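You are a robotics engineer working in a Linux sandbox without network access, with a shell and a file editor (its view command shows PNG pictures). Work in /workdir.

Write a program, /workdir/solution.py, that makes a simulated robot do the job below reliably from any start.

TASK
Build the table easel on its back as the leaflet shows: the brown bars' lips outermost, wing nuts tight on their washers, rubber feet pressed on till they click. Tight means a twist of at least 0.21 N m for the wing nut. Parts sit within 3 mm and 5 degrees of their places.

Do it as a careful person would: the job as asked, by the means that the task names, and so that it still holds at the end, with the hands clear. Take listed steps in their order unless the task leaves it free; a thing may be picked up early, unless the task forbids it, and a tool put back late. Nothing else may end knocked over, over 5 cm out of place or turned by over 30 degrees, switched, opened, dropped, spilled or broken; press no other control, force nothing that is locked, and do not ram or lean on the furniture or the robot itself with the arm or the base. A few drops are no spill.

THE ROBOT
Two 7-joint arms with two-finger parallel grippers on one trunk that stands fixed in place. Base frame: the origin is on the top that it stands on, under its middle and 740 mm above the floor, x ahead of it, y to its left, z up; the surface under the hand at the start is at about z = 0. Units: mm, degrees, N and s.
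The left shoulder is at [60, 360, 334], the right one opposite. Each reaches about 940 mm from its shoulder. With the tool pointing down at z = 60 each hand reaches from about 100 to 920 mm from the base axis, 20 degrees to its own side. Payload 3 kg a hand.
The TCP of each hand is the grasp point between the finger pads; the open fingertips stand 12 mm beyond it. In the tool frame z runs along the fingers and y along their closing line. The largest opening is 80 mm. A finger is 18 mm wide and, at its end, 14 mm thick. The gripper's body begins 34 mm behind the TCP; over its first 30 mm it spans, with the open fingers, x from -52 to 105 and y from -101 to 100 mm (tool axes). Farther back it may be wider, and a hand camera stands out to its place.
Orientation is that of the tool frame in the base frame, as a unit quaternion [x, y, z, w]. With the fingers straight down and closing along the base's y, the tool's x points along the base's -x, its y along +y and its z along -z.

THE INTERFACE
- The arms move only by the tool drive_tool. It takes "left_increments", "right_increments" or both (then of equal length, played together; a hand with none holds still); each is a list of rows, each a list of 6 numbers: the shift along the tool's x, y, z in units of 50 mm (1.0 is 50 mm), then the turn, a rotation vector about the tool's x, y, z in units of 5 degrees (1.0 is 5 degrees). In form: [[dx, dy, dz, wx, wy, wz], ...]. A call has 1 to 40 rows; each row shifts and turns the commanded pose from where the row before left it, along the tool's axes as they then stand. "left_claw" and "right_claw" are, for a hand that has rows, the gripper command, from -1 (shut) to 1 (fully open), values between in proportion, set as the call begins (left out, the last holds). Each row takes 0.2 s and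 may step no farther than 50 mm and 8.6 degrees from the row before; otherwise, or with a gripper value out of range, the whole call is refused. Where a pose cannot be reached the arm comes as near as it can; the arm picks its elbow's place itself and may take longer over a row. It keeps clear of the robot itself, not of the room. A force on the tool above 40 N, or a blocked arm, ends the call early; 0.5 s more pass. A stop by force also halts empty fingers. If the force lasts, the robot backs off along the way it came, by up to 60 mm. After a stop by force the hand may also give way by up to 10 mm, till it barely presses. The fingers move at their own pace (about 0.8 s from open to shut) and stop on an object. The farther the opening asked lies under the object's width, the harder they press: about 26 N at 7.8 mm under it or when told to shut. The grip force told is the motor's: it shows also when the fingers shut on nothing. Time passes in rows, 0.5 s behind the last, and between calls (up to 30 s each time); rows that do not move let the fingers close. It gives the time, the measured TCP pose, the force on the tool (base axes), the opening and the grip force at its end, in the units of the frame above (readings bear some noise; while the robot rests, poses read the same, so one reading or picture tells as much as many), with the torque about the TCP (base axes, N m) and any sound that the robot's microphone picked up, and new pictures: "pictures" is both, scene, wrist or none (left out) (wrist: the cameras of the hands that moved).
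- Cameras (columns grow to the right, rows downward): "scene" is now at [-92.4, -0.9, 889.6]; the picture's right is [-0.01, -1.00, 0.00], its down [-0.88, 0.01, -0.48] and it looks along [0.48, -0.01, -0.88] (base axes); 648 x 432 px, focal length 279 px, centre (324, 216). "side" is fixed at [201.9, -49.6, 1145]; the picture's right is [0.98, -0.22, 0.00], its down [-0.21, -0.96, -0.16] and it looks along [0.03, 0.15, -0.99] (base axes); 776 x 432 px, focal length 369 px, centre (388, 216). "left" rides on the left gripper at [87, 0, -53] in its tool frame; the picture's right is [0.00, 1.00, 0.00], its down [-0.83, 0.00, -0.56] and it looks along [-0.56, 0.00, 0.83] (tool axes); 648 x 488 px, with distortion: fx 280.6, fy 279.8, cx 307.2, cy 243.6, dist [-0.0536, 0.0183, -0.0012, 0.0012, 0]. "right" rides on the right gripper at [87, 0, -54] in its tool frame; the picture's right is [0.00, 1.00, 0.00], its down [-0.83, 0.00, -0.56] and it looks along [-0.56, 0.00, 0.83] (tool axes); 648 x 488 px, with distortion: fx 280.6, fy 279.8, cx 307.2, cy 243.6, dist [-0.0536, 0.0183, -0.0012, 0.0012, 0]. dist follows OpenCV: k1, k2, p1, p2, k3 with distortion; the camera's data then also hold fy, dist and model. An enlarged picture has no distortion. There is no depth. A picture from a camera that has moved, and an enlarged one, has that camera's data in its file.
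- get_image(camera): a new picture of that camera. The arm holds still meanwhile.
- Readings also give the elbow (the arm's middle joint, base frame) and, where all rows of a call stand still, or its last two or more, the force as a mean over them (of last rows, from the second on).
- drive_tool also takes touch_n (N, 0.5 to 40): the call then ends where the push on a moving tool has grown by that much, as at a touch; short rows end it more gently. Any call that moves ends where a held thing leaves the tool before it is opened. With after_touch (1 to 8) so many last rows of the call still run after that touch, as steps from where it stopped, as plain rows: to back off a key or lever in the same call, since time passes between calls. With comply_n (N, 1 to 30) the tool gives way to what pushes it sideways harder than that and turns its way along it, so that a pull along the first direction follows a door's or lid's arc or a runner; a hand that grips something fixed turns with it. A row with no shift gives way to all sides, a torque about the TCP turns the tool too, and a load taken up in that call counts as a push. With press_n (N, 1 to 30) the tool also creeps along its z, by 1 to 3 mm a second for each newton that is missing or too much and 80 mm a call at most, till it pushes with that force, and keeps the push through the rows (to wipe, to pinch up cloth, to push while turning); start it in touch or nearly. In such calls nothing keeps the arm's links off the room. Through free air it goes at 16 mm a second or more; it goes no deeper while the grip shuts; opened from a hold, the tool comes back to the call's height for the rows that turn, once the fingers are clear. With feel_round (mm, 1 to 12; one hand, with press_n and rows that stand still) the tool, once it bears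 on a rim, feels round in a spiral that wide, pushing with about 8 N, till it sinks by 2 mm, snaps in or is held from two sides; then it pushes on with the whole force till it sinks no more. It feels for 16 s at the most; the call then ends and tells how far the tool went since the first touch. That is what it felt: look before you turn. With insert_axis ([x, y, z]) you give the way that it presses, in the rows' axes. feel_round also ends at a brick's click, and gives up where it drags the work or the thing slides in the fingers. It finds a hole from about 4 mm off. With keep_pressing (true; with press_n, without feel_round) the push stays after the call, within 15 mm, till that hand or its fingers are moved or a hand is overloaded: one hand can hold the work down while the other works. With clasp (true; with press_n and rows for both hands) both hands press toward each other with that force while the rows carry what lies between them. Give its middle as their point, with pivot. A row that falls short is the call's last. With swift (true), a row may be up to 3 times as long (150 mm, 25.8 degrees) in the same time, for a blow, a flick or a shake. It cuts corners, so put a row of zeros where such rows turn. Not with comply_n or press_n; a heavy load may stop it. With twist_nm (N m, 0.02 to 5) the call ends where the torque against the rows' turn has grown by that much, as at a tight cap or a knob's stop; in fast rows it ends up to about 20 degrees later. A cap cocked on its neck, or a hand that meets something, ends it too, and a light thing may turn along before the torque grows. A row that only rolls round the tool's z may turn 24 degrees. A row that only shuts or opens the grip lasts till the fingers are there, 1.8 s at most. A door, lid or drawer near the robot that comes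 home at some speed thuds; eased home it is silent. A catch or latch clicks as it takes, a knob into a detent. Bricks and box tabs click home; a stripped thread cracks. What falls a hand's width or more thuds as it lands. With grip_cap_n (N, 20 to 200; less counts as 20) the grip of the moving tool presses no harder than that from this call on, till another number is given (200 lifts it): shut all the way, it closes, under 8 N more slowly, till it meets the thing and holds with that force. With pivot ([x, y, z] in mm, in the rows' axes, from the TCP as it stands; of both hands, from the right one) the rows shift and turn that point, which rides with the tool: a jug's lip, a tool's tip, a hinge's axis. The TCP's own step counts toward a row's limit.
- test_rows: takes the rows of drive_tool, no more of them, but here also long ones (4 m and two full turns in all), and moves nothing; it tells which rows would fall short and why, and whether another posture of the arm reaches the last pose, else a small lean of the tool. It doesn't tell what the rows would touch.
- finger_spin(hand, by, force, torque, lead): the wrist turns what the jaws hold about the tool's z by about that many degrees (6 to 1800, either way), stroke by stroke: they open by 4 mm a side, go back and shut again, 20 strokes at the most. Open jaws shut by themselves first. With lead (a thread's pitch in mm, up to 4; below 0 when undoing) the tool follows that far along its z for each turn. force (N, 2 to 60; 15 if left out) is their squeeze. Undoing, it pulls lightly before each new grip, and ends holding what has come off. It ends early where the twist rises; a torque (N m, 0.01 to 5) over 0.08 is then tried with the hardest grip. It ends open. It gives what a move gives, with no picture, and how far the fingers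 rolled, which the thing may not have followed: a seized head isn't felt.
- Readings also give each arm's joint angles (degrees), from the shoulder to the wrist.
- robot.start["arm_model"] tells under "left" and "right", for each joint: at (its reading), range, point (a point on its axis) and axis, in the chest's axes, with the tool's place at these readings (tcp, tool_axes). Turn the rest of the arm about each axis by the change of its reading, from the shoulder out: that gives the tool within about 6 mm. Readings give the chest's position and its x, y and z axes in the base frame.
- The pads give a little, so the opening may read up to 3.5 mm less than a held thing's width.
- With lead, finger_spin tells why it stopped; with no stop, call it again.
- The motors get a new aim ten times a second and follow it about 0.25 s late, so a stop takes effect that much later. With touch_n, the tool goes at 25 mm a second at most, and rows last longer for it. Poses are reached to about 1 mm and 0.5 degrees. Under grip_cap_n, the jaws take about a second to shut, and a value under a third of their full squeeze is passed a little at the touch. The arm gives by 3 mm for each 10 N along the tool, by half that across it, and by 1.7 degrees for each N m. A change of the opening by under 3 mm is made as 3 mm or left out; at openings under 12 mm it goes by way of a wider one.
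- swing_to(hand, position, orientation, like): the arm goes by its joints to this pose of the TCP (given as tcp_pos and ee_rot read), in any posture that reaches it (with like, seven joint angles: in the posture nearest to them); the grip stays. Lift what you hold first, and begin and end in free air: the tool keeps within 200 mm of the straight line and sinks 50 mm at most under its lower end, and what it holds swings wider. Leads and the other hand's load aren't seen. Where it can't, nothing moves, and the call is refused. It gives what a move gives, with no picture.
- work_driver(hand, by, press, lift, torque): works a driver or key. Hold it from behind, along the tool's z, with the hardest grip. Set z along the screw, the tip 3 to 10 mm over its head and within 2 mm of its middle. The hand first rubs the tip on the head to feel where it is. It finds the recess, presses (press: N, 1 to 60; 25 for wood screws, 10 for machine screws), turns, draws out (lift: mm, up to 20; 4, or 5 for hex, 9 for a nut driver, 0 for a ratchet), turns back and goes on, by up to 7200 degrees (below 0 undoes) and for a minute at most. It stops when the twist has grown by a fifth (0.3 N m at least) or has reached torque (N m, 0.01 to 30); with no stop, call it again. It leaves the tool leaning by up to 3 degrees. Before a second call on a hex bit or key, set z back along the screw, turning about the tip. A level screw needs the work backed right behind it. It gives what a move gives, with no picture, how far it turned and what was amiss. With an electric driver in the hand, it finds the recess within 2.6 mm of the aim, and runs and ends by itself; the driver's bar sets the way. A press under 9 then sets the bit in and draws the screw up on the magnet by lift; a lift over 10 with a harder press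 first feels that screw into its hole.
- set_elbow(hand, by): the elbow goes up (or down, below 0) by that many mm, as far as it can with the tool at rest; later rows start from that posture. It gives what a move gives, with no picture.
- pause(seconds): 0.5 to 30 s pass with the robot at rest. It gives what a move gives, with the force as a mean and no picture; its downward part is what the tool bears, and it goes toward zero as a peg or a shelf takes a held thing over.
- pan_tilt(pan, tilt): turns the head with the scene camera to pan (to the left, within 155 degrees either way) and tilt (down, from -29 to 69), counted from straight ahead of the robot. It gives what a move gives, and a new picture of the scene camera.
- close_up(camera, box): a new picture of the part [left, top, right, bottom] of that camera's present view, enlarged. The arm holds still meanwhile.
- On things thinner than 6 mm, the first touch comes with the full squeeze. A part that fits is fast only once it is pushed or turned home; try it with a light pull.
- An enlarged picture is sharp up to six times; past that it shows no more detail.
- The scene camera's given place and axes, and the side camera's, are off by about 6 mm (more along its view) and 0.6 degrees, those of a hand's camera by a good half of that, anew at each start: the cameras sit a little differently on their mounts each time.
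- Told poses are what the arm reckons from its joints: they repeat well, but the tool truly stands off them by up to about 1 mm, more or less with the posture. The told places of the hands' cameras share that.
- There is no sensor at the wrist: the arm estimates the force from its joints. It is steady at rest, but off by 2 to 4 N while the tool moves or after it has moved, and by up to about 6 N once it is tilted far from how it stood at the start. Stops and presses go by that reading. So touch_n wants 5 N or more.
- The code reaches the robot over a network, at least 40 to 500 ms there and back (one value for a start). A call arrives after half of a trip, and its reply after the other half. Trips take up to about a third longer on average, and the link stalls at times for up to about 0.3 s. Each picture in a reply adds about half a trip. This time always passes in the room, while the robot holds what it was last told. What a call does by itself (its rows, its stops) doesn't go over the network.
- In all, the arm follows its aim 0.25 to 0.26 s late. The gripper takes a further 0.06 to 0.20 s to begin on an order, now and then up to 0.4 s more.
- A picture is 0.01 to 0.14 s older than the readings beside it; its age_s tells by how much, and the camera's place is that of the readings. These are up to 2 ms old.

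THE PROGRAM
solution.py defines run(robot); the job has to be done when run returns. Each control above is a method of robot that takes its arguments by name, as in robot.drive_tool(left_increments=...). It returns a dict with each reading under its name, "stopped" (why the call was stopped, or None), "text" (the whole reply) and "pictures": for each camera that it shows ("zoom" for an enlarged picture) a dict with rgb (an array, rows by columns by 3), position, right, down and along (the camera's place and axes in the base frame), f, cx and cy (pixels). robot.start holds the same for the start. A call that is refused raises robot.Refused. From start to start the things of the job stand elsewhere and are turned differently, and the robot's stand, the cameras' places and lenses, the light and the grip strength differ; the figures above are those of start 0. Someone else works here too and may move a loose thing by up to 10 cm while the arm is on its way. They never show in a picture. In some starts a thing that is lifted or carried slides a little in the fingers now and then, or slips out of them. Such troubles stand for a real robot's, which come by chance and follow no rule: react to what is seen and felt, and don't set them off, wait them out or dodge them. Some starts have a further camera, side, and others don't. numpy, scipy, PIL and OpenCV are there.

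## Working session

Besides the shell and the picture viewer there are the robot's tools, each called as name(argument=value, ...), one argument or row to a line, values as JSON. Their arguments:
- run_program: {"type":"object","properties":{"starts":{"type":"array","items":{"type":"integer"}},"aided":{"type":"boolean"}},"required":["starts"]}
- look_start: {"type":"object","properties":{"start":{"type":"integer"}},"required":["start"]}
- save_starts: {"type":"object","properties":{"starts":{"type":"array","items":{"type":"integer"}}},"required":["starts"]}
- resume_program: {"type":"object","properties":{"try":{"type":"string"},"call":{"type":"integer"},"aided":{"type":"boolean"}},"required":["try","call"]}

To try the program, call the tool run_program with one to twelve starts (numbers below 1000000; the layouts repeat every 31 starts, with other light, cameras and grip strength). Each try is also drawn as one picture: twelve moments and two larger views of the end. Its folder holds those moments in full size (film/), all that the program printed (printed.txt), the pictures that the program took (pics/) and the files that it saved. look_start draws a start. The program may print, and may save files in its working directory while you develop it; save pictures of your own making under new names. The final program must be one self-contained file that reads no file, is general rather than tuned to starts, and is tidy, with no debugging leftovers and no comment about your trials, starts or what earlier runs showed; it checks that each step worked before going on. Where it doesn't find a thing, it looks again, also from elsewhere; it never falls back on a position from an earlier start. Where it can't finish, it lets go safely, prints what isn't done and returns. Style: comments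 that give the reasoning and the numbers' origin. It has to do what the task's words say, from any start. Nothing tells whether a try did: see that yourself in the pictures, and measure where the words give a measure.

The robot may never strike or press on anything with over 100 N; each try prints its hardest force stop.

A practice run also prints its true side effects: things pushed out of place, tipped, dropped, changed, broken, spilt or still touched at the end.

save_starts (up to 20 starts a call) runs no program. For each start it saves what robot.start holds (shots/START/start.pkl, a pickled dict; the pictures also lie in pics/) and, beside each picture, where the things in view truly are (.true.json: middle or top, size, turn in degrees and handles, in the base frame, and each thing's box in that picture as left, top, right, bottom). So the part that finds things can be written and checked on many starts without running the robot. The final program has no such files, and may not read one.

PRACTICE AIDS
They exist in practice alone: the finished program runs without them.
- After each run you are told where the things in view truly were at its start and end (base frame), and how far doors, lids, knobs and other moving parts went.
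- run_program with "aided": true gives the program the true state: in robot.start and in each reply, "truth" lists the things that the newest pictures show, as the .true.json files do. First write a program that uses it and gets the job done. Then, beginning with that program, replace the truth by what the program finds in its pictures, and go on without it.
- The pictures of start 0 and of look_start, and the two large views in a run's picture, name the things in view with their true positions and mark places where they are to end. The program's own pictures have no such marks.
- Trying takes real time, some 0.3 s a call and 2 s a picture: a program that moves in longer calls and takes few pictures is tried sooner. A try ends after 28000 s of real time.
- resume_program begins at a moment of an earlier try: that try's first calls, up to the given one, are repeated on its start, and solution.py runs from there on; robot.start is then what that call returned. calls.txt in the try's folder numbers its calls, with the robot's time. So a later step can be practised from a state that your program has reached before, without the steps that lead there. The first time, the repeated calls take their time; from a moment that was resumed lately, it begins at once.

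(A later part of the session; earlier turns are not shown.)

```bash
cd /workdir; cat /tmp/d2.txt; cat /tmp/top.txt | head -30; for s in 187 191 192 194 196 198 199 200 201 205 211 214; do echo "== $s"; grep -E "TROUBLE|RESULT|Error|END|File" runs/034_start$s/log.txt | cut -c1-130 | awk '{k=$0; sub(/^[0-9]+ [0-9]+ /,"",k); if(k!=p) print; else print "  again " $1; p=k}' | tr '\n' ';' ; echo; done
```

```text
23 done 19 None cpu 150 {'rows': 2197, 'swing': 62} [frame r 250,80,-149] l r [frame r 325,160,59] l r r r! l l! l [frame r 275,80,180] l l r l [frame r 275,40,-90] [nut l 381,-16,0 makeshift 29/0 slack 0] r r [nut l 405,-126,45 makeshift 31/20 slack 0] r r [frame l 275,160,119] r [frame r 250,160,90] r
24 done 19 None cpu 179 {'rows': 2061, 'swing': 40} [frame r 325,200,-90] l l l r r [frame r 375,160,90] l l l! l l r [frame l 375,400,59] r r [nut l 429,117,135 makeshift 32/-20 slack 0] l! l [nut r 389,96,0 makeshift 31/54 slack 0] l l [frame l 475,-200,119] r [frame r 275,200,90] r
25 done 19 None cpu 131 {'rows': 2194, 'swing': 111} [frame l 250,80,150] l! r [frame r 275,80,-90] [leg l 375,303,180 makeshift 70/0 slack 0] r r r! [frame l 425,360,0] l l! l l [frame l 300,320,-120] l l [frame r 225,80,59] l r [frame r 275,160,-90] r r [nut r 308,-75,0 makeshift 32/0 slack 0] <limit [  15.   25.   21. -151.  -60.  170. -131.] [ -13.    7.   57. -160.  -19.  162. -163.]> r r [frame r 200,120,119] r! [frame r 350,360,29] r!
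26 done 19 None cpu 28 {'rows': 1957, 'swing': 56} [frame l 250,-120,150] l l r r r! [frame l 300,0,150] r r! r! r [frame l 300,40,-149] l l r l r r r r r [frame l 250,0,180] r
While standing back, the left arm could not draw back.
27 done 19 None cpu 43 {'rows': 1710, 'swing': 39} [frame r 300,80,180] l l r r l l l l l r l l l [frame l 275,80,-149] l r r r [frame r 200,120,119] r! [frame r 225,-80,-149] r
28 done 19 None cpu 32 {'rows': 1898, 'swing': 29} l r r r [bar l 384,111,45 makeshift 24/0 slack 0] r [frame r 300,0,-59] l l l l l l r l [nut l 417,-188,0 makeshift 69/0 slack 0] r l [nut r 216,-101,0 makeshift 31/54 slack 0] l r! l! [frame l 275,120,90] r
29 done 19 None cpu 23 {'rows': 1909, 'swing': 55} [frame l 450,0,180] r r r r r r r r r r l [frame l 325,-40,180] r l [nut r 387,-233,0 makeshift 32/0 slack 0] l l [nut r 378,-291,45 makeshift 32/0 slack 0] l l r [frame r 300,-80,180] r
30 done 19 None cpu 122 {'rows': 2213, 'swing': 52} l l l r l [frame r 300,80,180] l l l l r l l l [frame l 300,0,-120] [nut r 422,-84,135 makeshift 29/0 slack 0] l r [nut r 370,-115,0 makeshift 31/54 slack 0] l r [frame l 200,-80,-120] r <the left arm found no way> r [frame l 250,-80,-149] r <the left arm found no way> [frame l 275,80,90] <limit [ -15.   25.  -23. -153.   69.  170.  121.] [  25.    2.  -76. -165.    6.  165.  168.]> r
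top - 07:48:06 up  9:34,  0 users,  load average: 0.93, 1.96, 1.88
Tasks: 118 total, 1 running, 117 sleep, 0 d-sleep, 0 stopped, 0 zombie
%Cpu(s):  2.3 us,  7.0 sy,  0.0 ni, 90.7 id,  0.0 wa,  0.0 hi,  0.0 si,  0.0 st 
MiB Mem :   3984.7 total,   1534.8 free,   2265.9 used,    421.5 buff/cache     
MiB Swap:      0.0 total,      0.0 free,      0.0 used.   1718.8 avail Mem 

  PID USER      PR  NI    VIRT    RES    SHR S  %CPU  %MEM     TIME+ COMMAND
10106 agent     20   0   20216  16532   8712 S   4.9   0.4   0:01.88 python3.13
    1 root      10 -10   79940  24384   9984 S   0.0   0.6   1:39.85 process_a+
    2 root      20   0       0      0      0 S   0.0   0.0   0:00.00 kthreadd
    3 root      20   0       0      0      0 S   0.0   0.0   0:00.00 pool_work+
    4 root       0 -20       0      0      0 I   0.0   0.0   0:00.00 kworker/R+
top - 08:03:06 up  9:49,  0 users,  load average: 0.26, 0.20, 0.79
Tasks: 110 total, 1 running, 109 sleep, 0 d-sleep, 0 stopped, 0 zombie
%Cpu(s):  0.0 us,  0.0 sy,  0.0 ni,100.0 id,  0.0 wa,  0.0 hi,  0.0 si,  0.0 st 
MiB Mem :   3984.7 total,   2103.3 free,   1916.6 used,    177.4 buff/cache     
MiB Swap:      0.0 total,      0.0 free,      0.0 used.   2068.1 avail Mem 

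  PID USER      PR  NI    VIRT    RES    SHR S  %CPU  %MEM     TIME+ COMMAND
    1 root      10 -10   77036  22092   9984 S   0.0   0.5   1:44.14 process_a+
    2 root      20   0       0      0      0 S   0.0   0.0   0:00.00 kthreadd
    3 root      20   0       0      0      0 S   0.0   0.0   0:00.00 pool_work+
    4 root       0 -20       0      0      0 I   0.0   0.0   0:00.00 kworker/R+
    5 root       0 -20       0      0      0 I   0.0   0.0   0:00.00 kworker/R+
top - 08:18:06 up 10:04,  0 users,  load average: 0.24, 0.27, 0.44
Tasks: 113 total, 1 running, 112 sleep, 0 d-sleep, 0 stopped, 0 zombie
%Cpu(s):  0.0 us,  0.0 sy,  0.0 ni,100.0 id,  0.0 wa,  0.0 hi,  0.0 si,  0.0 st 
MiB Mem :   3984.7 total,   2021.7 free,   1995.2 used,    183.6 buff/cache     
MiB Swap:      0.0 total,      0.0 free,      0.0 used.   1989.5 avail Mem 

== 187
320 576 TROUBLE the washer was not where it had been;399 711 TROUBLE the nut lies otherwise than it seemed;919 1870 TROUBLE the foot 2 has slid too far in the fingers;  again 939;996 2012 RESULT 19 19 None;996 2012 END cpu 53;
== 191
151 205 TROUBLE the first leg would not go over its pins;193 263 TROUBLE a part slipped out of the fingers;261 370 TROUBLE the top bar has slid too far in the fingers;339 486 TROUBLE the left arm fell short or met something;462 694 TROUBLE the right arm fell short or met something;  again 561;  again 563;  again 564;  again 565;  again 566;694 1130 TROUBLE the nut 3 is not on its stud;782 1285 TROUBLE the nut 3 was not made out on its stud;  again 800;  again 818;  again 836;862 1404 TROUBLE the frame was not where it had been;  again 874;  again 886;  again 898;900 1458 RESULT 14 19 the frame was not where it had been;900 1458 END cpu 85;
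== 192
492 976 TROUBLE a part slipped out of the fingers;547 1052 TROUBLE no frame is to be seen;  again 572;  again 597;  again 621;  again 645;  again 670;  again 695;696 1273 RESULT 11 19 no frame is to be seen;696 1273 END cpu 120;
== 194
69 139 TROUBLE something was in the fingers' way;121 228 TROUBLE a part slipped out of the fingers;131 249 TROUBLE the frame lies otherwise than it seemed;131 249 TROUBLE no place was found for the easel;  again 131;  again 131;  again 131;  again 131;  again 131;132 284 RESULT 1 19 no place was found for the easel;132 284 END cpu 171;
== 196
126 205 TROUBLE the mast would not go over its pins;136 217 TROUBLE the left arm fell short or met something;372 601 TROUBLE the washer was not where it had been;618 1142 TROUBLE the fingers did not close on the part as they should;747 1419 TROUBLE the right arm fell short or met something;  again 750;  again 752;  again 761;  again 786;  again 787;  again 788;  again 789;791 1510 RESULT 15 19 the right arm fell short or met something;791 1510 END cpu 94;
== 198
81 96 TROUBLE the left arm fell short or met something;  again 82;  again 83;  again 84;  again 85;  again 86;  again 87;  again 88;94 115 RESULT 0 19 the left arm fell short or met something;94 115 END cpu 15;
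== 199
84 125 TROUBLE the fingers did not close on the part as they should;189 304 TROUBLE the frame was not where it had been;293 453 TROUBLE no place was found for the easel;  again 293;  again 293;  again 293;  again 293;  again 293;  again 293;294 491 RESULT 3 19 no place was found for the easel;294 491 END cpu 98;
== 200
103 155 TROUBLE a part slipped out of the fingers;150 225 TROUBLE the frame was not where it had been;174 267 TROUBLE the left arm fell short or met something;183 277 TROUBLE the leg was not where it had been;259 392 TROUBLE no frame is to be seen;  again 311;  again 367;  again 422;423 640 RESULT 1 19 no frame is to be seen;423 640 END cpu 99;
== 201
672 1169 TROUBLE the fingers did not close on the part as they should;702 1216 TROUBLE the left arm fell short or met something;  again 705;712 1236 TROUBLE the left arm found no way;  again 735;746 1302 TROUBLE the left arm fell short or met something;  again 754;  again 762;771 1339 RESULT 15 19 the left arm fell short or met something;771 1339 END cpu 83;
== 205
81 150 TROUBLE the mast did not stay in its place;86 166 TROUBLE the mast was not where it had been;195 366 TROUBLE the ledge lies otherwise than it seemed;227 431 TROUBLE the frame was not where it had been;618 1295 TROUBLE a part slipped out of the fingers;654 1360 TROUBLE the frame was not where it had been;  again 667;  again 679;  again 692;  again 735;811 1699 TROUBLE the nut lies otherwise than it seemed;824 1724 TROUBLE the fingers did not close on the part as they should;888 1841 TROUBLE the frame was not where it had been;1067 2318 TROUBLE no foot could be reached;1155 2496 TROUBLE the left arm fell short or met something;1241 2662 RESULT 19 19 None;1241 2662 END cpu 251;
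== 211
123 202 TROUBLE the fingers did not close on the part as they should;359 641 TROUBLE the left arm fell short or met something;729 1452 TROUBLE the frame was not where it had been;  again 740;  again 752;834 1676 TROUBLE the nut had been moved;840 1685 TROUBLE the nut lies otherwise than it seemed;933 1888 TROUBLE no foot could be reached;982 2026 TROUBLE the foot 1 has slid too far in the fingers;1078 2242 TROUBLE the foot had been moved;  again 1108;  again 1132;  again 1166;  again 1190;  again 1222;  again 1255;  again 1278;1280 2767 RESULT 18 19 the foot had been moved;1280 2767 END cpu 453;
== 214
78 99 TROUBLE something was in the fingers' way;117 158 TROUBLE a part slipped out of the fingers;385 575 TROUBLE the left arm found no way;  again 409;  again 434;  again 458;  again 506;553 814 TROUBLE a part slipped out of the fingers;577 849 TROUBLE the nut had been moved;645 978 TROUBLE the nut 1 would not go over its stud;663 1031 TROUBLE the frame does not sit in the fingers as it should;754 1189 TROUBLE the nut 1 is not on its stud;864 1422 TROUBLE the nut 1 would not go over its stud;  again 963;  again 1065;1074 1818 RESULT 9 19 the nut 1 would not go over its stud;1074 1818 END cpu 213;
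```

```bash
cd /workdir; cat sp; grep -v " seen \| tent \|calibrate" runs/034_start198/log.txt | cut -c1-200; ./sp 034 198 72 94 420
```

```text
#!/bin/bash
# sp RUN START from to [width]
awk -v a=$3 -v b=$4 '$1>=a && $1<=b' runs/$1_start$2/spy.txt | sed -e "s/_increments//; s/drive_tool //; s/'//g; s/the commanded pose is now the measured one//; s/[a-z]* joints allow a turn about the tools z of: \[[^]]*\]//; s/, /,/g; s/\.0\([],]\)/\1/g" | cut -c1-${5:-230}
55 56 STEP mast
55 56 fetch mast left [338.38 449.06   6.  ] costs 0.8 0.3 4.2
59 68 locate mast 1.00 [-1.3  -0.61  0.  ]
62 72 grip 19.2 16.5 23.5 [ 0.56  0.44 -0.25]
64 74 in hand mast [ 0.57 -0.12  0.05 -0.08  0.27  0.04] 0.94
76 89 in hand mast [-0.13  0.02 -0.13 -0.07  0.05  0.01] 0.92
76 89 locate frame 0.79 [-1.97 -0.51 -0.  ]
79 94 left to go 0.10680566405457981
81 96 TROUBLE the left arm fell short or met something
81 96 STEP mast
82 97 TROUBLE the left arm fell short or met something
82 97 STEP mast
83 98 TROUBLE the left arm fell short or met something
83 98 STEP mast
84 99 TROUBLE the left arm fell short or met something
84 99 STEP mast
85 100 TROUBLE the left arm fell short or met something
85 100 STEP mast
86 100 TROUBLE the left arm fell short or met something
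86 100 STEP mast
87 101 TROUBLE the left arm fell short or met something
87 101 STEP mast
88 102 TROUBLE the left arm fell short or met something
94 115 RESULT 0 19 the left arm fell short or met something
94 115 END cpu 15
72 85.7 swing_to {hand: left,position: [280,57.31,89.67],orientation: [0.23,0.96,0.04,0.12],like: [138.51,20.44,-66.74,162.45,37.61,6.98,9.68]} | l p[280,57.7,89.9] F[0.2,-1.9,1.5] M[0.26,0,0.07] o19.2 q[139,20,-67,162,38,7,9] 
73 87.2 swing_to {hand: left,position: [237.19,44.57,100.25],orientation: [0.02,0.98,-0.01,0.17],like: [157.78,25.48,-73.52,165,44.18,6.67,39.84]} | l p[236.9,44.5,100] F[-0.3,-2.4,0.5] M[0.31,0.01,0.07] o19.2 q[158,25,-73,165,45,6,39] 
74 88.0 {left: 1x} | l p[237.8,44.6,88.3] F[-1.5,-2.4,1.4] M[0.25,0.01,0.06] o19.2 q[150,25,-66,164,45,4,39] 
75 89.1 pause {seconds: 0.6} 
76 89.1 close_up {camera: left,box: [0,0,648,488]} | l pNone FNone MNone oNone q[] 
77 90.1 {left: 1x} | l p[236.2,44.8,80.2] F[-0.9,-1.5,0.6] M[0.26,0.02,-0.04] o19.2 q[145,24,-60,164,45,2,39] 
78 91.8 {left: 6x} | l p[236.1,44.4,41] F[0.2,-1.5,0.6] M[0.18,0.08,0] o19.2 q[118,26,-34,161,45,-8,39] 
79 93.6 {touch_n: 6,left: 5x} | l p[236.2,44.3,30.4] F[-1.2,-0.3,1.9] M[-0.03,-0.07,0.04] o19.2 q[112,27,-29,161,44,-10,40]  / stopped in row 5 (left hand): the force on the tool changed by as much as was asked; the commanded pose now lies on the rows line,as far along as the tool got
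80 94.7 {left_claw: -0.17,left: 1x} | l p[236.2,44.3,30.3] F[-1.4,-0.4,1.4] M[-0.01,0.08,0.03] o33.2 q[112,27,-29,161,44,-10,40] 
81 96.3 {left: 5x} | l p[235.5,44.1,110.2] F[-0.7,0,0.7] M[0.09,-0.13,-0.15] o33.2 q[164,24,-82,166,35,8,47] left hand out of reach,approached as far as the arm can: row 5 (row 5: joint 1 at its end (1 is at the shoulder); short by 5.0 mm and 0.0 degrees) / 
82 97.3 {left: 9x} | l p[235.9,44.1,110.1] F[-0.6,0,0.8] M[0.12,-0.11,-0.17] o33.2 q[164,25,-82,166,35,8,47] left hand out of reach,approached as far as the arm can: row 1 (row 1: joint 1 at its end (1 is at the shoulder); short by 32.0 mm and 0.0 degrees) / 
83 98.1 {left: 9x} | l p[236.9,44,111] F[-0.4,-0.2,1.8] M[0.18,-0.06,-0.04] o33.2 q[164,25,-82,166,35,8,47] left hand out of reach,approached as far as the arm can: row 1 (row 1: joint 1 at its end (1 is at the shoulder); short by 32.0 mm and 0.0 degrees) / 
84 98.9 {left: 9x} | l p[237.4,43.5,111] F[-0.5,-1.2,1.8] M[0.21,-0.02,-0.07] o33.2 q[164,25,-82,166,35,8,47] left hand out of reach,approached as far as the arm can: row 1 (row 1: joint 1 at its end (1 is at the shoulder); short by 32.0 mm and 0.0 degrees) / 
85 99.7 {left: 9x} | l p[237.4,43.5,111] F[-0.5,-1.2,1.7] M[0.23,-0.04,-0.09] o33.2 q[164,25,-82,166,35,8,47] left hand out of reach,approached as far as the arm can: row 1 (row 1: joint 1 at its end (1 is at the shoulder); short by 32.0 mm and 0.0 degrees) / 
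86 100.4 {left: 9x} | l p[238.5,43.3,111.8] F[0.1,-1.5,1.7] M[0.25,0.01,0.01] o33.2 q[164,25,-82,166,36,9,46] left hand out of reach,approached as far as the arm can: row 1 (row 1: joint 1 at its end (1 is at the shoulder); short by 32.0 mm and 0.0 degrees) / 
87 101.4 {left: 9x} | l p[239.1,42,111.6] F[-0.2,-1.2,1.2] M[0.29,-0.01,0.11] o33.2 q[163,24,-82,166,35,8,45] left hand out of reach,approached as far as the arm can: row 1 (row 1: joint 1 at its end (1 is at the shoulder); short by 32.0 mm and 0.0 degrees) / 
88 102.2 {left: 9x} | l p[239.1,42.2,112.7] F[0.3,-1.1,1.7] M[0.2,0.08,0.06] o33.2 q[164,24,-82,166,35,8,46] left hand out of reach,approached as far as the arm can: row 1 (row 1: joint 1 at its end (1 is at the shoulder); short by 32.0 mm and 0.0 degrees) / 
89 104.1 swing_to {hand: left,position: [292.06,94.1,79.56],orientation: [-0.05,1,0.06,-0.01],like: [125.18,14.89,-67.5,158.8,27.75,25.13,37]} | l p[292.4,94.7,79.6] F[1.1,-1.7,1.4] M[0.16,0.18,0.02] o33.2 q[123,14,-66,159,26,25,38] 
90 106.1 swing_to {hand: left,position: [359.62,149.64,109.63],orientation: [-0.11,0.98,0.02,-0.15],like: [86.56,5.28,-52.99,151.61,20.09,42.16,28.5]} | l p[359.2,149.7,109.7] F[2,-0.3,1.4] M[-0.13,0.18,-0.06] o33.2 q[83,5,-50,152,19,42,29] 
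91 107.8 swing_to {hand: left,position: [431.65,261.55,186.54],orientation: [-0.16,0.97,-0.06,-0.2],like: [47.94,-4.33,-38.49,144.41,12.44,59.19,20]} | l p[431.6,262.1,186.5] F[1.2,-1,0] M[0.12,0.04,-0.06] o33.2 q[48,-4,-39,144,12,59,20] 
92 109.8 swing_to {hand: left,position: [436.85,434.07,288.8],orientation: [-0.22,0.95,-0.09,-0.18],like: [9.31,-13.95,-23.98,137.22,4.79,76.23,11.5]} | l p[436.5,434.3,289.4] F[0.9,-1,0.8] M[0.19,0.03,-0.01] o33.2 q[8,-14,-23,137,5,76,11] 
93 112.5 swing_to {hand: left,position: [330,590,400],orientation: [-0.34,0.93,-0.06,-0.16],like: [-29.31,-23.56,-9.48,130.02,-2.87,93.26,3]} | l p[330,589.8,399.8] F[1.8,0,1.3] M[0.11,0.07,-0.11] o33.2 q[-29,-24,-10,130,-3,93,3] 
94 114.6 {right: 7x} | r p[329.3,-590.1,399.7] F[0.4,-0.5,-0.4] M[0.03,0.26,0.11] o23.8 q[-17,-25,-20,130,-6,93,7] 
```

```bash
cd /workdir; grep -v " seen \| tent \|calibrate" runs/034_start194/log.txt | cut -c1-200; ./sp 034 194 64 70 330;  ./sp 034 194 112 132 330
```

```text
45 82 STEP mast
45 82 move frame right [300.  40.   0.] -90.00000000000001 
49 99 locate frame 0.92 [ 6.63 -0.16  0.  ]
52 105 grip 21.6 18.5 25.5 [ 0.61 -0.18 -0.7 ]
54 107 in hand frame [-0.06  0.03 -0.66  0.39  0.07 -0.08] 0.96
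59 124 set down frame [ 0.26 -0.29 -1.37]
63 128 locate frame 0.94 [ 0.71 -0.37 -0.  ]
63 128 fetch mast left [419.31 505.14   6.  ] costs 0.4 0.0 0.6
67 134 locate mast 0.81 [0.12 1.96 0.  ]
69 139 TROUBLE something was in the fingers' way
79 147 STEP mast
79 147 fetch mast left [506.81 512.01   6.  ] costs 0.0 0.9 0.2
88 167 locate mast 0.75 [11.26 -1.87  0.  ]
91 172 grip 19.1 16.5 23.5 [ 0.59  0.61 -0.2 ]
93 174 in hand mast [ 2.89  0.06 -0.26  0.03  0.88 -0.06] 1.00
99 192 in hand mast [ 0.45 -0.04 -0.07 -0.01  0.08  0.01] 0.97
99 192 locate frame 0.73 [0.74 1.38 0.  ]
106 204 left to go -0.7079597791877177
110 208 laid mast [-1.57  0.28  0.08  0.01  1.26 -0.02] 4.2 1.00
110 208 STEP first leg
110 208 fetch first leg left [393.65 371.76   6.  ] costs 0.0 0.0 0.1
114 215 locate leg 0.79 [ 0.18 -0.14  0.  ]
117 220 grip 17.0 14.5 21.5 [ 0.27 -0.97  0.  ]
119 222 in hand leg [ 4.35  0.01 -0.56  0.03  0.92 -0.07] 0.98
121 228 TROUBLE a part slipped out of the fingers
127 235 STEP first leg
127 235 move frame left [225.  80.   0.] -59.99999999999999 
131 249 locate frame 0.66 [4.62 1.64 0.  ]
131 249 TROUBLE the frame lies otherwise than it seemed
131 249 STEP first leg
131 249 TROUBLE no place was found for the easel
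131 249 STEP first leg
131 249 TROUBLE no place was found for the easel
131 249 STEP first leg
131 249 TROUBLE no place was found for the easel
131 249 STEP first leg
131 249 TROUBLE no place was found for the easel
131 249 STEP first leg
131 249 TROUBLE no place was found for the easel
131 249 STEP first leg
131 249 TROUBLE no place was found for the easel
132 284 RESULT 1 19 no place was found for the easel
132 284 END cpu 171
64 131.7 {left: 9x} | l p[397.7,511.3,114.2] F[-0.5,-1.5,1] M[0.02,-0.11,0.09] o23.9 q[5,-2,-30,162,-4,20,-39] 
65 133.0 {left_claw: -0.1,left: 1x} | l p[397.8,511.2,114.1] F[-0.5,-1.2,1] M[0,-0.05,0.07] o35.9 q[5,-2,-30,162,-4,20,-39] 
66 134.5 pause {seconds: 0.6} 
67 134.5 close_up {camera: left,box: [5,19,622,484]} | l pNone FNone MNone oNone q[] 
68 136.6 {left_claw: -0.1,left: 3x} | l p[398,513.7,43.5] F[1.7,0.2,1.1] M[-0.1,0.02,0.19] o35.9 q[-2,15,-16,158,27,9,-61] 
69 138.9 {touch_n: 7,left: 8x} | l p[398.4,513.7,23.7] F[0,0.4,1.5] M[-0.04,-0.17,0.12] o35.9 q[-6,19,-10,156,34,6,-67]  / stopped in row 7 (left hand): the force on the tool changed by as much as was asked; the commanded pose now lies on the rows line,as far along as the tool got
70 140.1 {left_claw: 0.1,left: 1x} | l p[398.3,513.6,23.8] F[-0.3,-0.1,1.8] M[-0.03,-0.2,0.1] o44.1 q[-6,19,-10,156,34,6,-67] 
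112 213.2 {left_claw: -0.15,left: 1x} | l p[421.1,373.2,110.2] F[0.3,-1.9,-0.6] M[0.1,-0.16,0.13] o33.2 q[-20,-2,18,163,3,19,-3] 
113 214.7 pause {seconds: 0.6} 
114 214.7 close_up {camera: left,box: [0,0,648,488]} | l pNone FNone MNone oNone q[] 
115 216.7 {left_claw: -0.15,left: 2x} | l p[419,370.6,44.5] F[-0.8,0,-0.1] M[-0.01,-0.17,0.14] o33.2 q[-16,13,10,161,-16,7,11] 
116 219.2 {touch_n: 7,left: 8x} | l p[419.6,371.1,13.8] F[1.4,-1,-0.2] M[0.06,0.06,0.08] o33.2 q[-9,20,2,159,-20,2,14] 
117 220.4 {left_claw: -1,left: 1x} | l p[419.6,371.1,14] F[1.4,-0.8,-0.2] M[0.01,-0.01,0.07] o17.0 q[-9,20,2,159,-20,2,14] 
118 221.9 pause {seconds: 0.6} 
119 221.9 close_up {camera: left,box: [0,0,648,488]} | l pNone FNone MNone oNone q[] 
120 224.3 {left: 5x} | l p[419.5,371.7,76] F[1.2,-0.6,-0.6] M[-0.08,-0.04,-0.08] o17.0 q[-25,6,21,163,-8,12,5] 
121 228.3 {left: 19x} | l p[357.3,43.6,160.4] F[0.2,-0.3,1.4] M[-0.01,0.07,0.1] o0.0 q[11,-2,36,150,2,32,-56]  / heard: thud / stopped in row 16 (left hand): the held thing left the tool; 
122 232.0 {left: 14x} | l p[417.4,43.7,260.8] F[-0.1,-1.2,0.5] M[0,-0.07,-0.24] o0.0 q[7,6,29,121,13,76,31] 
123 233.7 {left_claw: 1,left: 1x} | l p[417.3,43.7,260.5] F[-0.2,-1.2,0.7] M[0,-0.08,-0.23] o79.6 q[7,6,29,121,13,76,31] 
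124 235.1 pause {seconds: 0.6} 
125 235.1 close_up {camera: left,box: [0,0,648,488]} | l pNone FNone MNone oNone q[] 
126 235.1 close_up {camera: left,box: [60,0,575,388]} | l pNone FNone MNone oNone q[] 
127 235.1 close_up {camera: left,box: [137,71,480,329]} | l pNone FNone MNone oNone q[] 
128 245.6 {left: 12x} | l p[297.8,16.3,114] F[-1.4,0,0.1] M[-0.01,-0.08,0.09] o79.6 q[16,5,38,153,-8,23,-30] 
129 247.3 {left_claw: -0.22,left: 1x} | l p[298.1,16.3,114.2] F[-1.2,-0.1,0.1] M[0,-0.07,0.12] o31.5 q[16,5,38,153,-8,23,-30] 
130 248.7 pause {seconds: 0.6} 
131 248.7 close_up {camera: left,box: [0,0,648,488]} | l pNone FNone MNone oNone q[] 
132 284.0 {left: 19x} | l p[327.7,589.9,402.3] F[-0.5,-0.6,0.7] M[0.07,-0.25,0.06] o31.5 q[-39,-24,-1,130,0,93,0] 
```

```bash
cd /workdir; cat sh.py | head -40; grep " seen " runs/034_start194/log.txt | tail -4 | cut -c1-200; python sh.py 34 194 67 125 127 131 w=640
```

```text
# python sh.py RUN START n1 n2 ... : tagged views with the fitted edges (red) ; -0 prefix shows the expected pose
from dbg import *
import sys
c=load(int(sys.argv[1]),int(sys.argv[2])); ims=[]
for a in sys.argv[3:]:
    if a.startswith('w='): continue
    n=int(a.strip('er')); D=[d for d in c['views'] if d['n']==n]; d=D[0]; v=view_of(d,c['folder']); items=[]
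    for d in D:
        if 'kind' in d and 'r' not in a:
            T=d['T0'] if 'e' in a or d['T1'] is None else d['T1']
            sh=SHAPES[d['kind']] if d['kind']!='frame' else [easel(k) for k in range(20) if len(easel(k).solids)==d['count']][0]
            items.append((sh,T))
    im=overlay(v,items); cv2.putText(im,'%s %s %.2f'%(a,d['name'],d.get('score',0)),(8,28),0,.9,(0,255,255),2); ims.append(im)
w=[int(a[2:]) for a in sys.argv if a.startswith('w=')]
grid(ims,min(len(ims),3 if len(ims)!=4 else 2),w=w[0] if w else 480)
78 147 seen ['mast'] [510. 514.  10.] 78 mast 0.81 0 [543.53 504.38   0.  ] 0
79 147 seen ['foot'] [297. 610.  10.] 15 foot 0.64 87 [309.06 609.73   8.05] 175
126 235 seen ['frame', 'leg'] [294.  51.  10.] 106 frame 0.83 0 [298.97  41.61   0.  ] 0
127 235 seen ['leg'] [346.  41.  10.] 68 leg 0.79 91 [343.62  78.43  20.42] -165
```

View /workdir/pics/a.png

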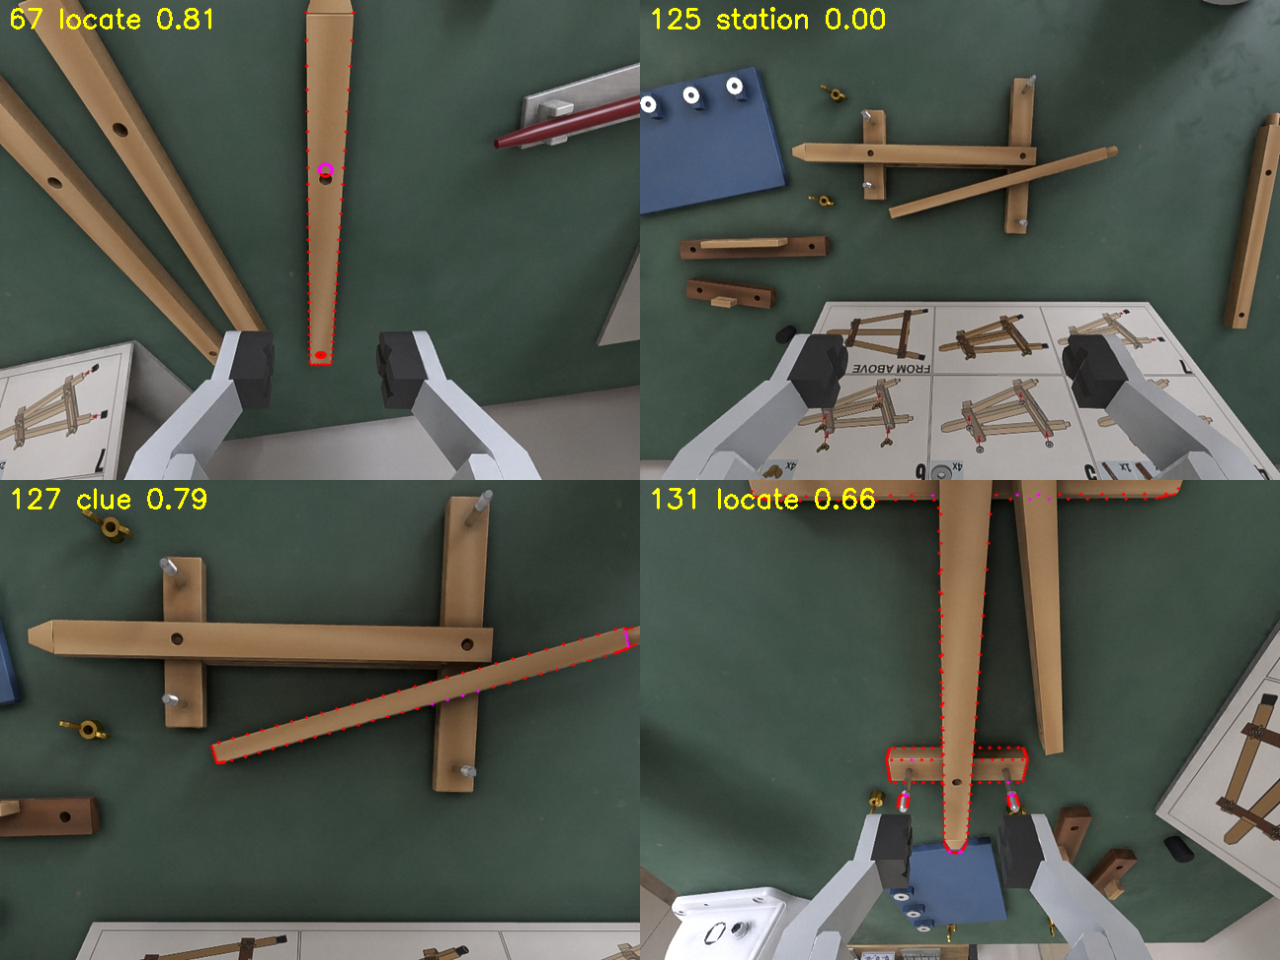

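```bash
cd /workdir; L(){ awk -v a=$2 -v b=$3 '$1>=a && $1<=b' runs/034_start$1/log.txt | grep -v " tent \|calibrate\| stroke " | cut -c1-${4:-150}; }; echo 199; L 199 60 294 | grep -v "seen .* 0\.[45][0-9] "; ./sp 034 199 176 190 260
```

```text
199
63 94 locate frame 0.90 [-0.88 -0.09  0.  ]
66 99 grip 21.8 18.5 25.5 [-0.41 -0.36 -1.1 ]
68 100 in hand frame [-0.03  0.06 -0.16  0.12 -0.04 -0.  ] 0.97
73 110 set down frame [-0.21 -0.7  -0.54]
77 114 locate frame 0.88 [-0.15 -0.87 -0.  ]
77 114 fetch mast left [304.59 -97.08   6.  ] costs 0.0 0.2 0.0
81 120 locate mast 0.80 [-1.37  0.19  0.  ]
84 125 grip 0.0 16.5 23.5 [ 0.43 -0.03 -0.5 ]
84 125 TROUBLE the fingers did not close on the part as they should
92 142 seen ['mast', 'leg'] [342. -49.  10.] 79 mast 0.87 0 [378.71 -45.23   0.  ] 0
93 142 seen ['leg'] [301. -13.  10.] 75 leg 0.86 0 [325.87 -10.45   0.  ] 0
94 142 STEP mast
94 142 fetch mast left [341.43 -49.32   6.  ] costs 1.8 0.2 0.0
99 157 locate mast 0.78 [-0.16 -0.07 -0.  ]
102 162 grip 19.4 16.5 23.5 [-0.31 -0.7   0.2 ]
104 163 in hand mast [ 0.9  -0.4   0.64 -0.03  0.19  0.33] 1.00
108 169 in hand mast [-0.18  0.05 -0.13  0.01  0.01 -0.02] 0.97
108 169 locate frame 0.87 [-0.69  0.05 -0.  ]
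114 177 left to go 0.4006719051240317
118 181 laid mast [ 0.34 -0.57  1.1  -0.   -0.07 -0.02] 1.5 0.86
118 181 STEP first leg
118 181 fetch first leg left [428.98  92.98   6.  ] costs 0.0 0.1 0.0
122 192 locate leg 0.76 [ 0.44 -0.34 -0.  ]
125 197 grip 17.2 14.5 21.5 [ 0.63 -0.25 -0.4 ]
127 198 in hand leg [ 0.47 -0.04  0.53 -0.11  0.29  0.01] 0.83
131 207 in hand leg [-0.05 -0.04 -0.15 -0.03 -0.31  0.05] 1.00
131 207 locate frame 0.78 [0.31 0.51 0.  ]
137 217 left to go 0.377237348198733
141 221 laid first leg [-0.25  0.15  0.84  0.04 -0.15 -0.07] 1.2 0.87
141 221 STEP second leg
141 221 fetch second leg left [300.37  -9.79   6.  ] costs 0.0 0.2 0.0
145 229 locate leg 0.86 [-0.54 -0.48  0.  ]
148 234 grip 17.2 14.5 21.5 [0.68 0.72 0.  ]
150 235 in hand leg [ 0.66 -0.04  0.61 -0.03 -0.02  0.13] 0.84
154 246 in hand leg [ 0.24 -0.01 -1.83 -0.02 -3.03 -0.04] 0.93
154 246 locate frame 0.72 [ 0.31 -0.55  0.  ]
161 257 left to go 0.8925708122702787
165 261 laid second leg [ 0.26  0.36  0.38  0.05 -0.12  0.04] 0.8 0.86
165 261 STEP ledge
165 261 fetch ledge right [ 551.47 -654.65   16.  ] costs 0.0 0.1 0.7
169 269 locate ledge 0.98 [-1.35  0.3   0.  ]
172 274 grip 23.5 20.5 27.5 [-0.82 -0.55 -0.3 ]
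174 276 in hand ledge [ 0.56 -0.25  0.   -0.01  0.46 -0.11] 0.96
179 291 in hand ledge [-0.08  0.04 -0.16  0.05  0.03  0.04] 0.84
179 291 locate frame 0.76 [-1.37  0.26  0.  ]
186 301 left to go 12.949301517379709
189 304 in hand ledge [ 0.94  0.15  0.29  0.88 -7.37  0.02] 0.78
189 304 locate frame 0.26 [-0.7   1.35  0.  ]
189 304 TROUBLE the frame was not where it had been
215 348 set down ledge [ 0.1  -0.05 -0.47]
219 352 locate ledge 0.91 [-0.6   0.88  0.  ]
219 352 STEP ledge
247 394 seen ['frame', 'ledge'] [ 326. -627.   10.] 102 frame 0.62 0 [ 328.46 -629.17    0.  ] 0
249 394 seen ['frame', 'ledge', 'bar'] [ 218. -684.   10.] 106 ledge 0.87 0 [ 218.28 -683.44    0.  ] 0
250 394 seen ['bar'] [ 451. -656.   10.] 36 bar 0.93 0 [ 451.12 -655.7     0.  ] 0
254 407 seen ['frame'] [ 333. -610.   10.] 104 frame 0.5 0 [ 324.86 -622.72    0.  ] 0
258 415 seen ['nut'] [ 175. -471.   10.] 17 nut 0.89 0 [ 176.27 -469.95    0.  ] 0
259 415 seen ['nut'] [ 433. -458.   10.] 16 nut 0.86 0 [ 434.31 -455.97    0.  ] 0
260 415 seen ['nut'] [ 403. -405.   10.] 16 nut 0.88 0 [ 402.98 -403.89    0.  ] 0
261 415 seen ['washer'] [ 276. -467.   10.] 13 washer 0.74 0 [ 279.28 -462.57   17.  ] 0
262 415 seen ['foot'] [ 208. -291.   10.] 13 foot 0.94 0 [ 209.17 -291.04   -0.  ] 0
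266 422 seen ['frame'] [ 321. -643.   10.] 97 frame 0.65 0 [ 323.02 -630.97    0.  ] 0
268 422 seen ['foot'] [ 174. -715.   10.] 15 foot 0.96 0 [ 173.73 -714.78    0.  ] 0
269 422 seen ['washer'] [ 271. -516.   10.] 13 washer 0.74 0 [ 275.16 -515.36   17.  ] 0
293 453 TROUBLE no place was found for the easel
293 453 STEP ledge
293 453 TROUBLE no place was found for the easel
293 453 STEP ledge
293 453 TROUBLE no place was found for the easel
293 453 STEP ledge
293 453 TROUBLE no place was found for the easel
293 453 STEP ledge
293 453 TROUBLE no place was found for the easel
293 453 STEP ledge
293 453 TROUBLE no place was found for the easel
293 453 STEP ledge
293 453 TROUBLE no place was found for the easel
294 491 RESULT 3 19 no place was found for the easel
294 491 END cpu 98
176 281.1 {left: 14x} | l p[327.9,589.4,400.1] F[2,-0.6,-0.9] M[-0.05,0.3,-0.24] o31.2 q[8,-33,-40,130,-15,96,17] 
177 289.9 {right: 40x} | r p[536,198.4,84.1] F[0.4,-1.2,-0.9] M[0.17,0.02,0.12] o23.3 q[45,51,6,79,-6,51,-38] 
178 291.2 pause {seconds: 0.6} 
179 291.2 close_up {camera: right,box: [0,0,648,488]} | r pNone FNone MNone oNone q[] 
180 292.4 {right: 1x} | r p[536.3,198.2,77.8] F[0.1,-1.4,-0.7] M[0.19,0.07,0.3] o23.3 q[45,52,6,78,-6,51,-37] 
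181 293.7 {right: 3x} | r p[536.1,197.7,66.5] F[0.4,-0.4,-0.8] M[0.15,0.14,0.07] o23.3 q[45,53,6,78,-6,50,-37] 
182 294.9 {right: 3x} | r p[536.1,197.8,66.5] F[0.6,-0.6,-0.9] M[0.18,0.16,0.08] o23.3 q[45,53,6,78,-6,50,-37] 
183 296.2 {right: 3x} | r p[535.4,199.1,66.2] F[1,-0.6,-1.6] M[0.16,0.2,0.02] o23.3 q[46,53,6,78,-6,50,-37] 
184 297.5 {right: 3x} | r p[536.9,198.4,65.9] F[0.4,-0.3,-1.6] M[0.16,0.09,-0.07] o23.3 q[45,53,6,77,-6,50,-37] 
185 298.8 {right: 3x} | r p[535.8,197.8,66] F[0,-0.5,-1.2] M[0.1,-0.12,-0.06] o23.3 q[45,53,6,78,-6,50,-37] 
186 300.9 {touch_n: 6,right: 10x} | r p[536.1,199.1,52.8] F[0.5,0.8,-2.8] M[0.05,0.04,0] o23.3 q[46,55,5,77,-6,50,-36]  / stopped in row 7 (right hand): the force on the tool changed by as much as was asked; the commanded pose now lies on the rows line,as far 
187 302.4 {right: 4x} | r p[535.8,197.6,86.1] F[0.3,0.8,-2.7] M[-0.09,0.08,0.08] o23.3 q[45,51,6,78,-6,52,-37] 
188 303.6 pause {seconds: 0.6} 
189 303.6 close_up {camera: right,box: [0,0,648,488]} | r pNone FNone MNone oNone q[] 
190 305.3 {right: 1x} | r p[535.7,197.2,90.4] F[0.2,0.2,-2.7] M[-0.08,-0.09,0.12] o23.3 q[45,50,6,78,-6,52,-36] 
```

```bash
cd /workdir; L(){ awk -v a=$2 -v b=$3 '$1>=a && $1<=b' runs/034_start$1/log.txt | grep -v " tent \|calibrate\| stroke " | cut -c1-${4:-150}; }; echo 191; L 191 85 165 ; echo 196; L 196 62 150; echo 205; L 205 60 100; grep -h "left to go" runs/034_start*/log.txt | awk '{printf "%.1f ", $6}'; grep -h calibrate runs/034_start{191,196,199,205}/log.txt
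```

```text
191
87 120 laid mast [ 0.04 -0.05  0.76  0.02  0.21  0.15] 1.2 1.00
87 120 STEP first leg
87 120 fetch first leg right [271.44 225.04   6.  ] costs 0.4 0.3 0.1
92 136 locate leg 0.71 [-2.92 -0.26  0.  ]
95 140 grip 17.3 14.5 21.5 [-0.   -0.51 -0.1 ]
97 141 in hand leg [ 1.95  0.08  0.79 -0.01  0.02  0.2 ] 0.65
101 148 in hand leg [-3.54 -0.02 -0.14 -0.1  -0.82 -0.07] 0.65
101 148 locate frame 0.86 [-0.07 -0.36  0.  ]
108 157 left to go 35.8824500390993
111 159 in hand leg [ 1.09 -0.11  0.33 -0.12 -0.25  0.06] 0.60
111 159 locate frame 0.77 [ 0.23 -0.07 -0.  ]
118 168 left to go 36.1664166192039
121 171 in hand leg [ 0.46 -0.03  0.24 -0.17 -0.17 -0.1 ] 0.63
121 171 locate frame 0.85 [0.02 0.31 0.  ]
125 176 left to go 36.30543798714573
128 178 in hand leg [ 2.71 -0.07  0.31 -0.15  0.23  0.22] 0.56
128 178 locate frame 0.84 [-0.26 -0.35 -0.  ]
132 183 left to go 36.662048986230175
135 186 in hand leg [ 0.55 -0.07  0.25 -0.14  0.02 -0.06] 0.58
135 186 locate frame 0.83 [0.18 0.47 0.  ]
140 192 left to go 37.02794837557761
143 195 in hand leg [ 2.1  -0.08  0.09 -0.18  0.65  0.17] 0.65
143 195 locate frame 0.78 [-0.05 -0.38  0.  ]
150 203 left to go 37.373265417400276
151 205 TROUBLE the first leg would not go over its pins
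156 215 set down leg [-0.17  0.12  1.43]
160 219 locate leg 0.83 [-4.55  0.62  0.  ]
160 219 STEP first leg
160 219 fetch first leg right [317.44 237.53   6.  ] costs 0.0 0.2 0.1
164 223 locate leg 0.70 [1.27 0.08 0.  ]
196
63 106 grip 21.6 18.5 25.5 [ 0.16  0.18 -1.4 ]
65 107 in hand frame [-0.17  0.16 -0.25  0.4  -0.64 -0.12] 0.99
70 119 set down frame [ 0.54  0.47 -0.67]
74 124 locate frame 0.91 [ 0.25  0.45 -0.  ]
74 124 fetch mast left [352.27 463.88   6.  ] costs 0.8 0.0 0.2
78 130 locate mast 0.64 [-1.62  0.21  0.  ]
78 130 seen ['mast'] [352. 464.   6.] 15 mast 0.71 0 [386.46 474.55   0.  ] 0
81 136 grip 19.2 16.5 23.5 [-0.41 -0.09 -0.6 ]
83 137 in hand mast [-0.28 -0.19  0.53 -0.11 -0.26 -0.21] 0.81
88 154 in hand mast [-4.12 -0.04 -0.34 -0.01 -0.77 -0.03] 0.74
88 154 locate frame 0.77 [-0.39  0.38 -0.  ]
91 158 left to go 9.796534766738343
94 162 in hand mast [-0.99  0.02 -0.26 -0.09 -0.47  0.04] 0.81
94 162 locate frame 0.80 [-0.19 -0.07  0.  ]
101 172 left to go 9.326001638521149
104 175 in hand mast [-0.33 -0.03 -0.04  0.02 -0.33  0.03] 0.86
104 175 locate frame 0.82 [ 0.18 -0.01  0.  ]
107 180 left to go 9.512441474704765
110 183 in hand mast [-0.85  0.04  0.04 -0.06 -0.67 -0.02] 0.88
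110 183 locate frame 0.76 [ 0.13 -0.29 -0.  ]
113 187 left to go 9.201902584293752
116 191 in hand mast [ 0.51  0.    0.05 -0.03 -0.24  0.01] 0.94
116 191 locate frame 0.79 [-0.07  0.58  0.  ]
119 195 left to go 9.098531428385648
122 198 in hand mast [-0.37  0.03  0.03  0.   -0.3  -0.02] 0.89
122 198 locate frame 0.80 [-0.25 -0.27  0.  ]
125 203 left to go 9.062802967397118
126 205 TROUBLE the mast would not go over its pins
136 217 TROUBLE the left arm fell short or met something
147 238 set down mast [ 0.96 -0.37 -0.69]
205
60 109 locate frame 0.91 [ 0.07 -0.45 -0.  ]
60 109 fetch mast left [342.33 512.39   6.  ] costs 0.4 1.3 0.2
64 115 locate mast 1.00 [ 0.73 -0.46 -0.  ]
67 121 grip 19.1 16.5 23.5 [0.3  0.36 0.1 ]
69 122 in hand mast [0.44 0.06 0.43 0.01 0.15 0.04] 1.00
74 139 in hand mast [-0.04  0.1   0.11  0.06  0.02 -0.04] 0.97
74 139 locate frame 0.75 [-1.93 -0.18  0.  ]
77 145 left to go 2.1720579136345677
81 150 laid mast [ 2.33  0.29  0.68  0.04  2.3  -0.26] 7.0 0.87
81 150 TROUBLE the mast did not stay in its place
81 150 STEP mast
81 150 fetch mast right [318.45 113.88  19.17] costs 0.0 0.2 0.2
86 166 locate mast 0.70 [ 0.12 -1.72  6.15]
86 166 seen ['mast'] [318. 114.  19.] 15 mast 0.43 0 [343.83 154.42  16.43] 63
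86 166 TROUBLE the mast was not where it had been
92 185 seen ['frame', 'mast'] [311. 103.  10.] 86 frame 0.81 0 [297.73  79.28   0.  ] 0
93 185 seen ['mast'] [369. 204.  10.] 109 mast 0.79 3 [296.59  79.58  19.33] 59
93 185 STEP mast
93 185 fetch mast left [315.94 112.    23.49] costs 0.0 0.3 0.3
97 194 locate mast 0.97 [ 1.1  -0.53  0.07]
100 200 grip 19.1 16.5 23.5 [-0.55 -1.27  0.39]
0.4 0.6 -0.0 -0.1 0.1 -0.3 35.9 36.2 36.3 36.7 37.0 37.4 0.5 0.1 0.1 -0.0 0.4 0.5 -0.4 -0.4 0.0 -0.7 9.8 9.3 9.5 9.2 9.1 9.1 0.9 36.3 0.1 0.5 -0.1 -0.1 0.1 0.4 0.4 0.9 12.9 1.2 23.6 10.0 -0.2 -0.2 0.0 22.7 -0.6 22.5 23.9 23.6 23.9 23.5 -0.2 2.2 9.9 8.7 -0.3 0.7 0.0 -0.2 -0.0 8.5 -1.2 -0.2 21.4 -0.2 -0.1 0.2 0.2 -0.4 0.3 -0.2 23.2 -0.6 7 9 calibrate left [2.33 1.68 2.56 0.   0.04 0.2 ] 1.0
24 33 calibrate right [ 2.46 -3.87 -2.41  0.26 -0.01 -0.05] 0.9453125
7 10 calibrate left [ 1.38 -0.8  -0.03 -0.12  0.11  0.35] 0.921875
26 44 calibrate right [ 3.49  0.46  0.09  0.19 -0.58 -0.03] 0.9375
7 11 calibrate left [-0.59 -0.03  2.01  0.    0.38 -0.07] 0.9609375
25 41 calibrate right [ 2.08 -1.33 -2.59 -0.01 -0.01  0.1 ] 1.0
7 11 calibrate left [ 2.95  0.44 -5.31 -0.24 -0.39 -0.03] 1.0
26 45 calibrate right [ 0.47 -0.16 -0.22 -0.04  0.03  0.24] 0.9765625
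```

```bash
cd /workdir; python - <<'EOF'
from dbg import *
for s in (191,196,199,205,200,201,211,214):
    f='runs/034_start%d'%s; ns=[int(l.split()[0]) for l in open(f+'/calls.txt') if l.split()[3]=='close_up']; print(s,len(ns),len(glob.glob(f+'/pics/*_zoom.png')), ns[len(glob.glob(f+'/pics/*_zoom.png'))-1])
EOF
ls runs/034_start191/pics | head -8; ls runs/034_start191/pics | tail -4;  python sh.py 34 191 92 97 101 143 w=800
```

```text
191 177 177 895
196 130 130 778
199 102 102 293
205 205 205 1207
200 176 176 421
201 122 122 760
211 198 198 1269
214 243 243 1010
000_left.json
000_left.png
000_right.json
000_right.png
000_scene.json
000_scene.png
000_side.json
000_side.png
956_zoom.json
956_zoom.png
961_zoom.json
961_zoom.png
```

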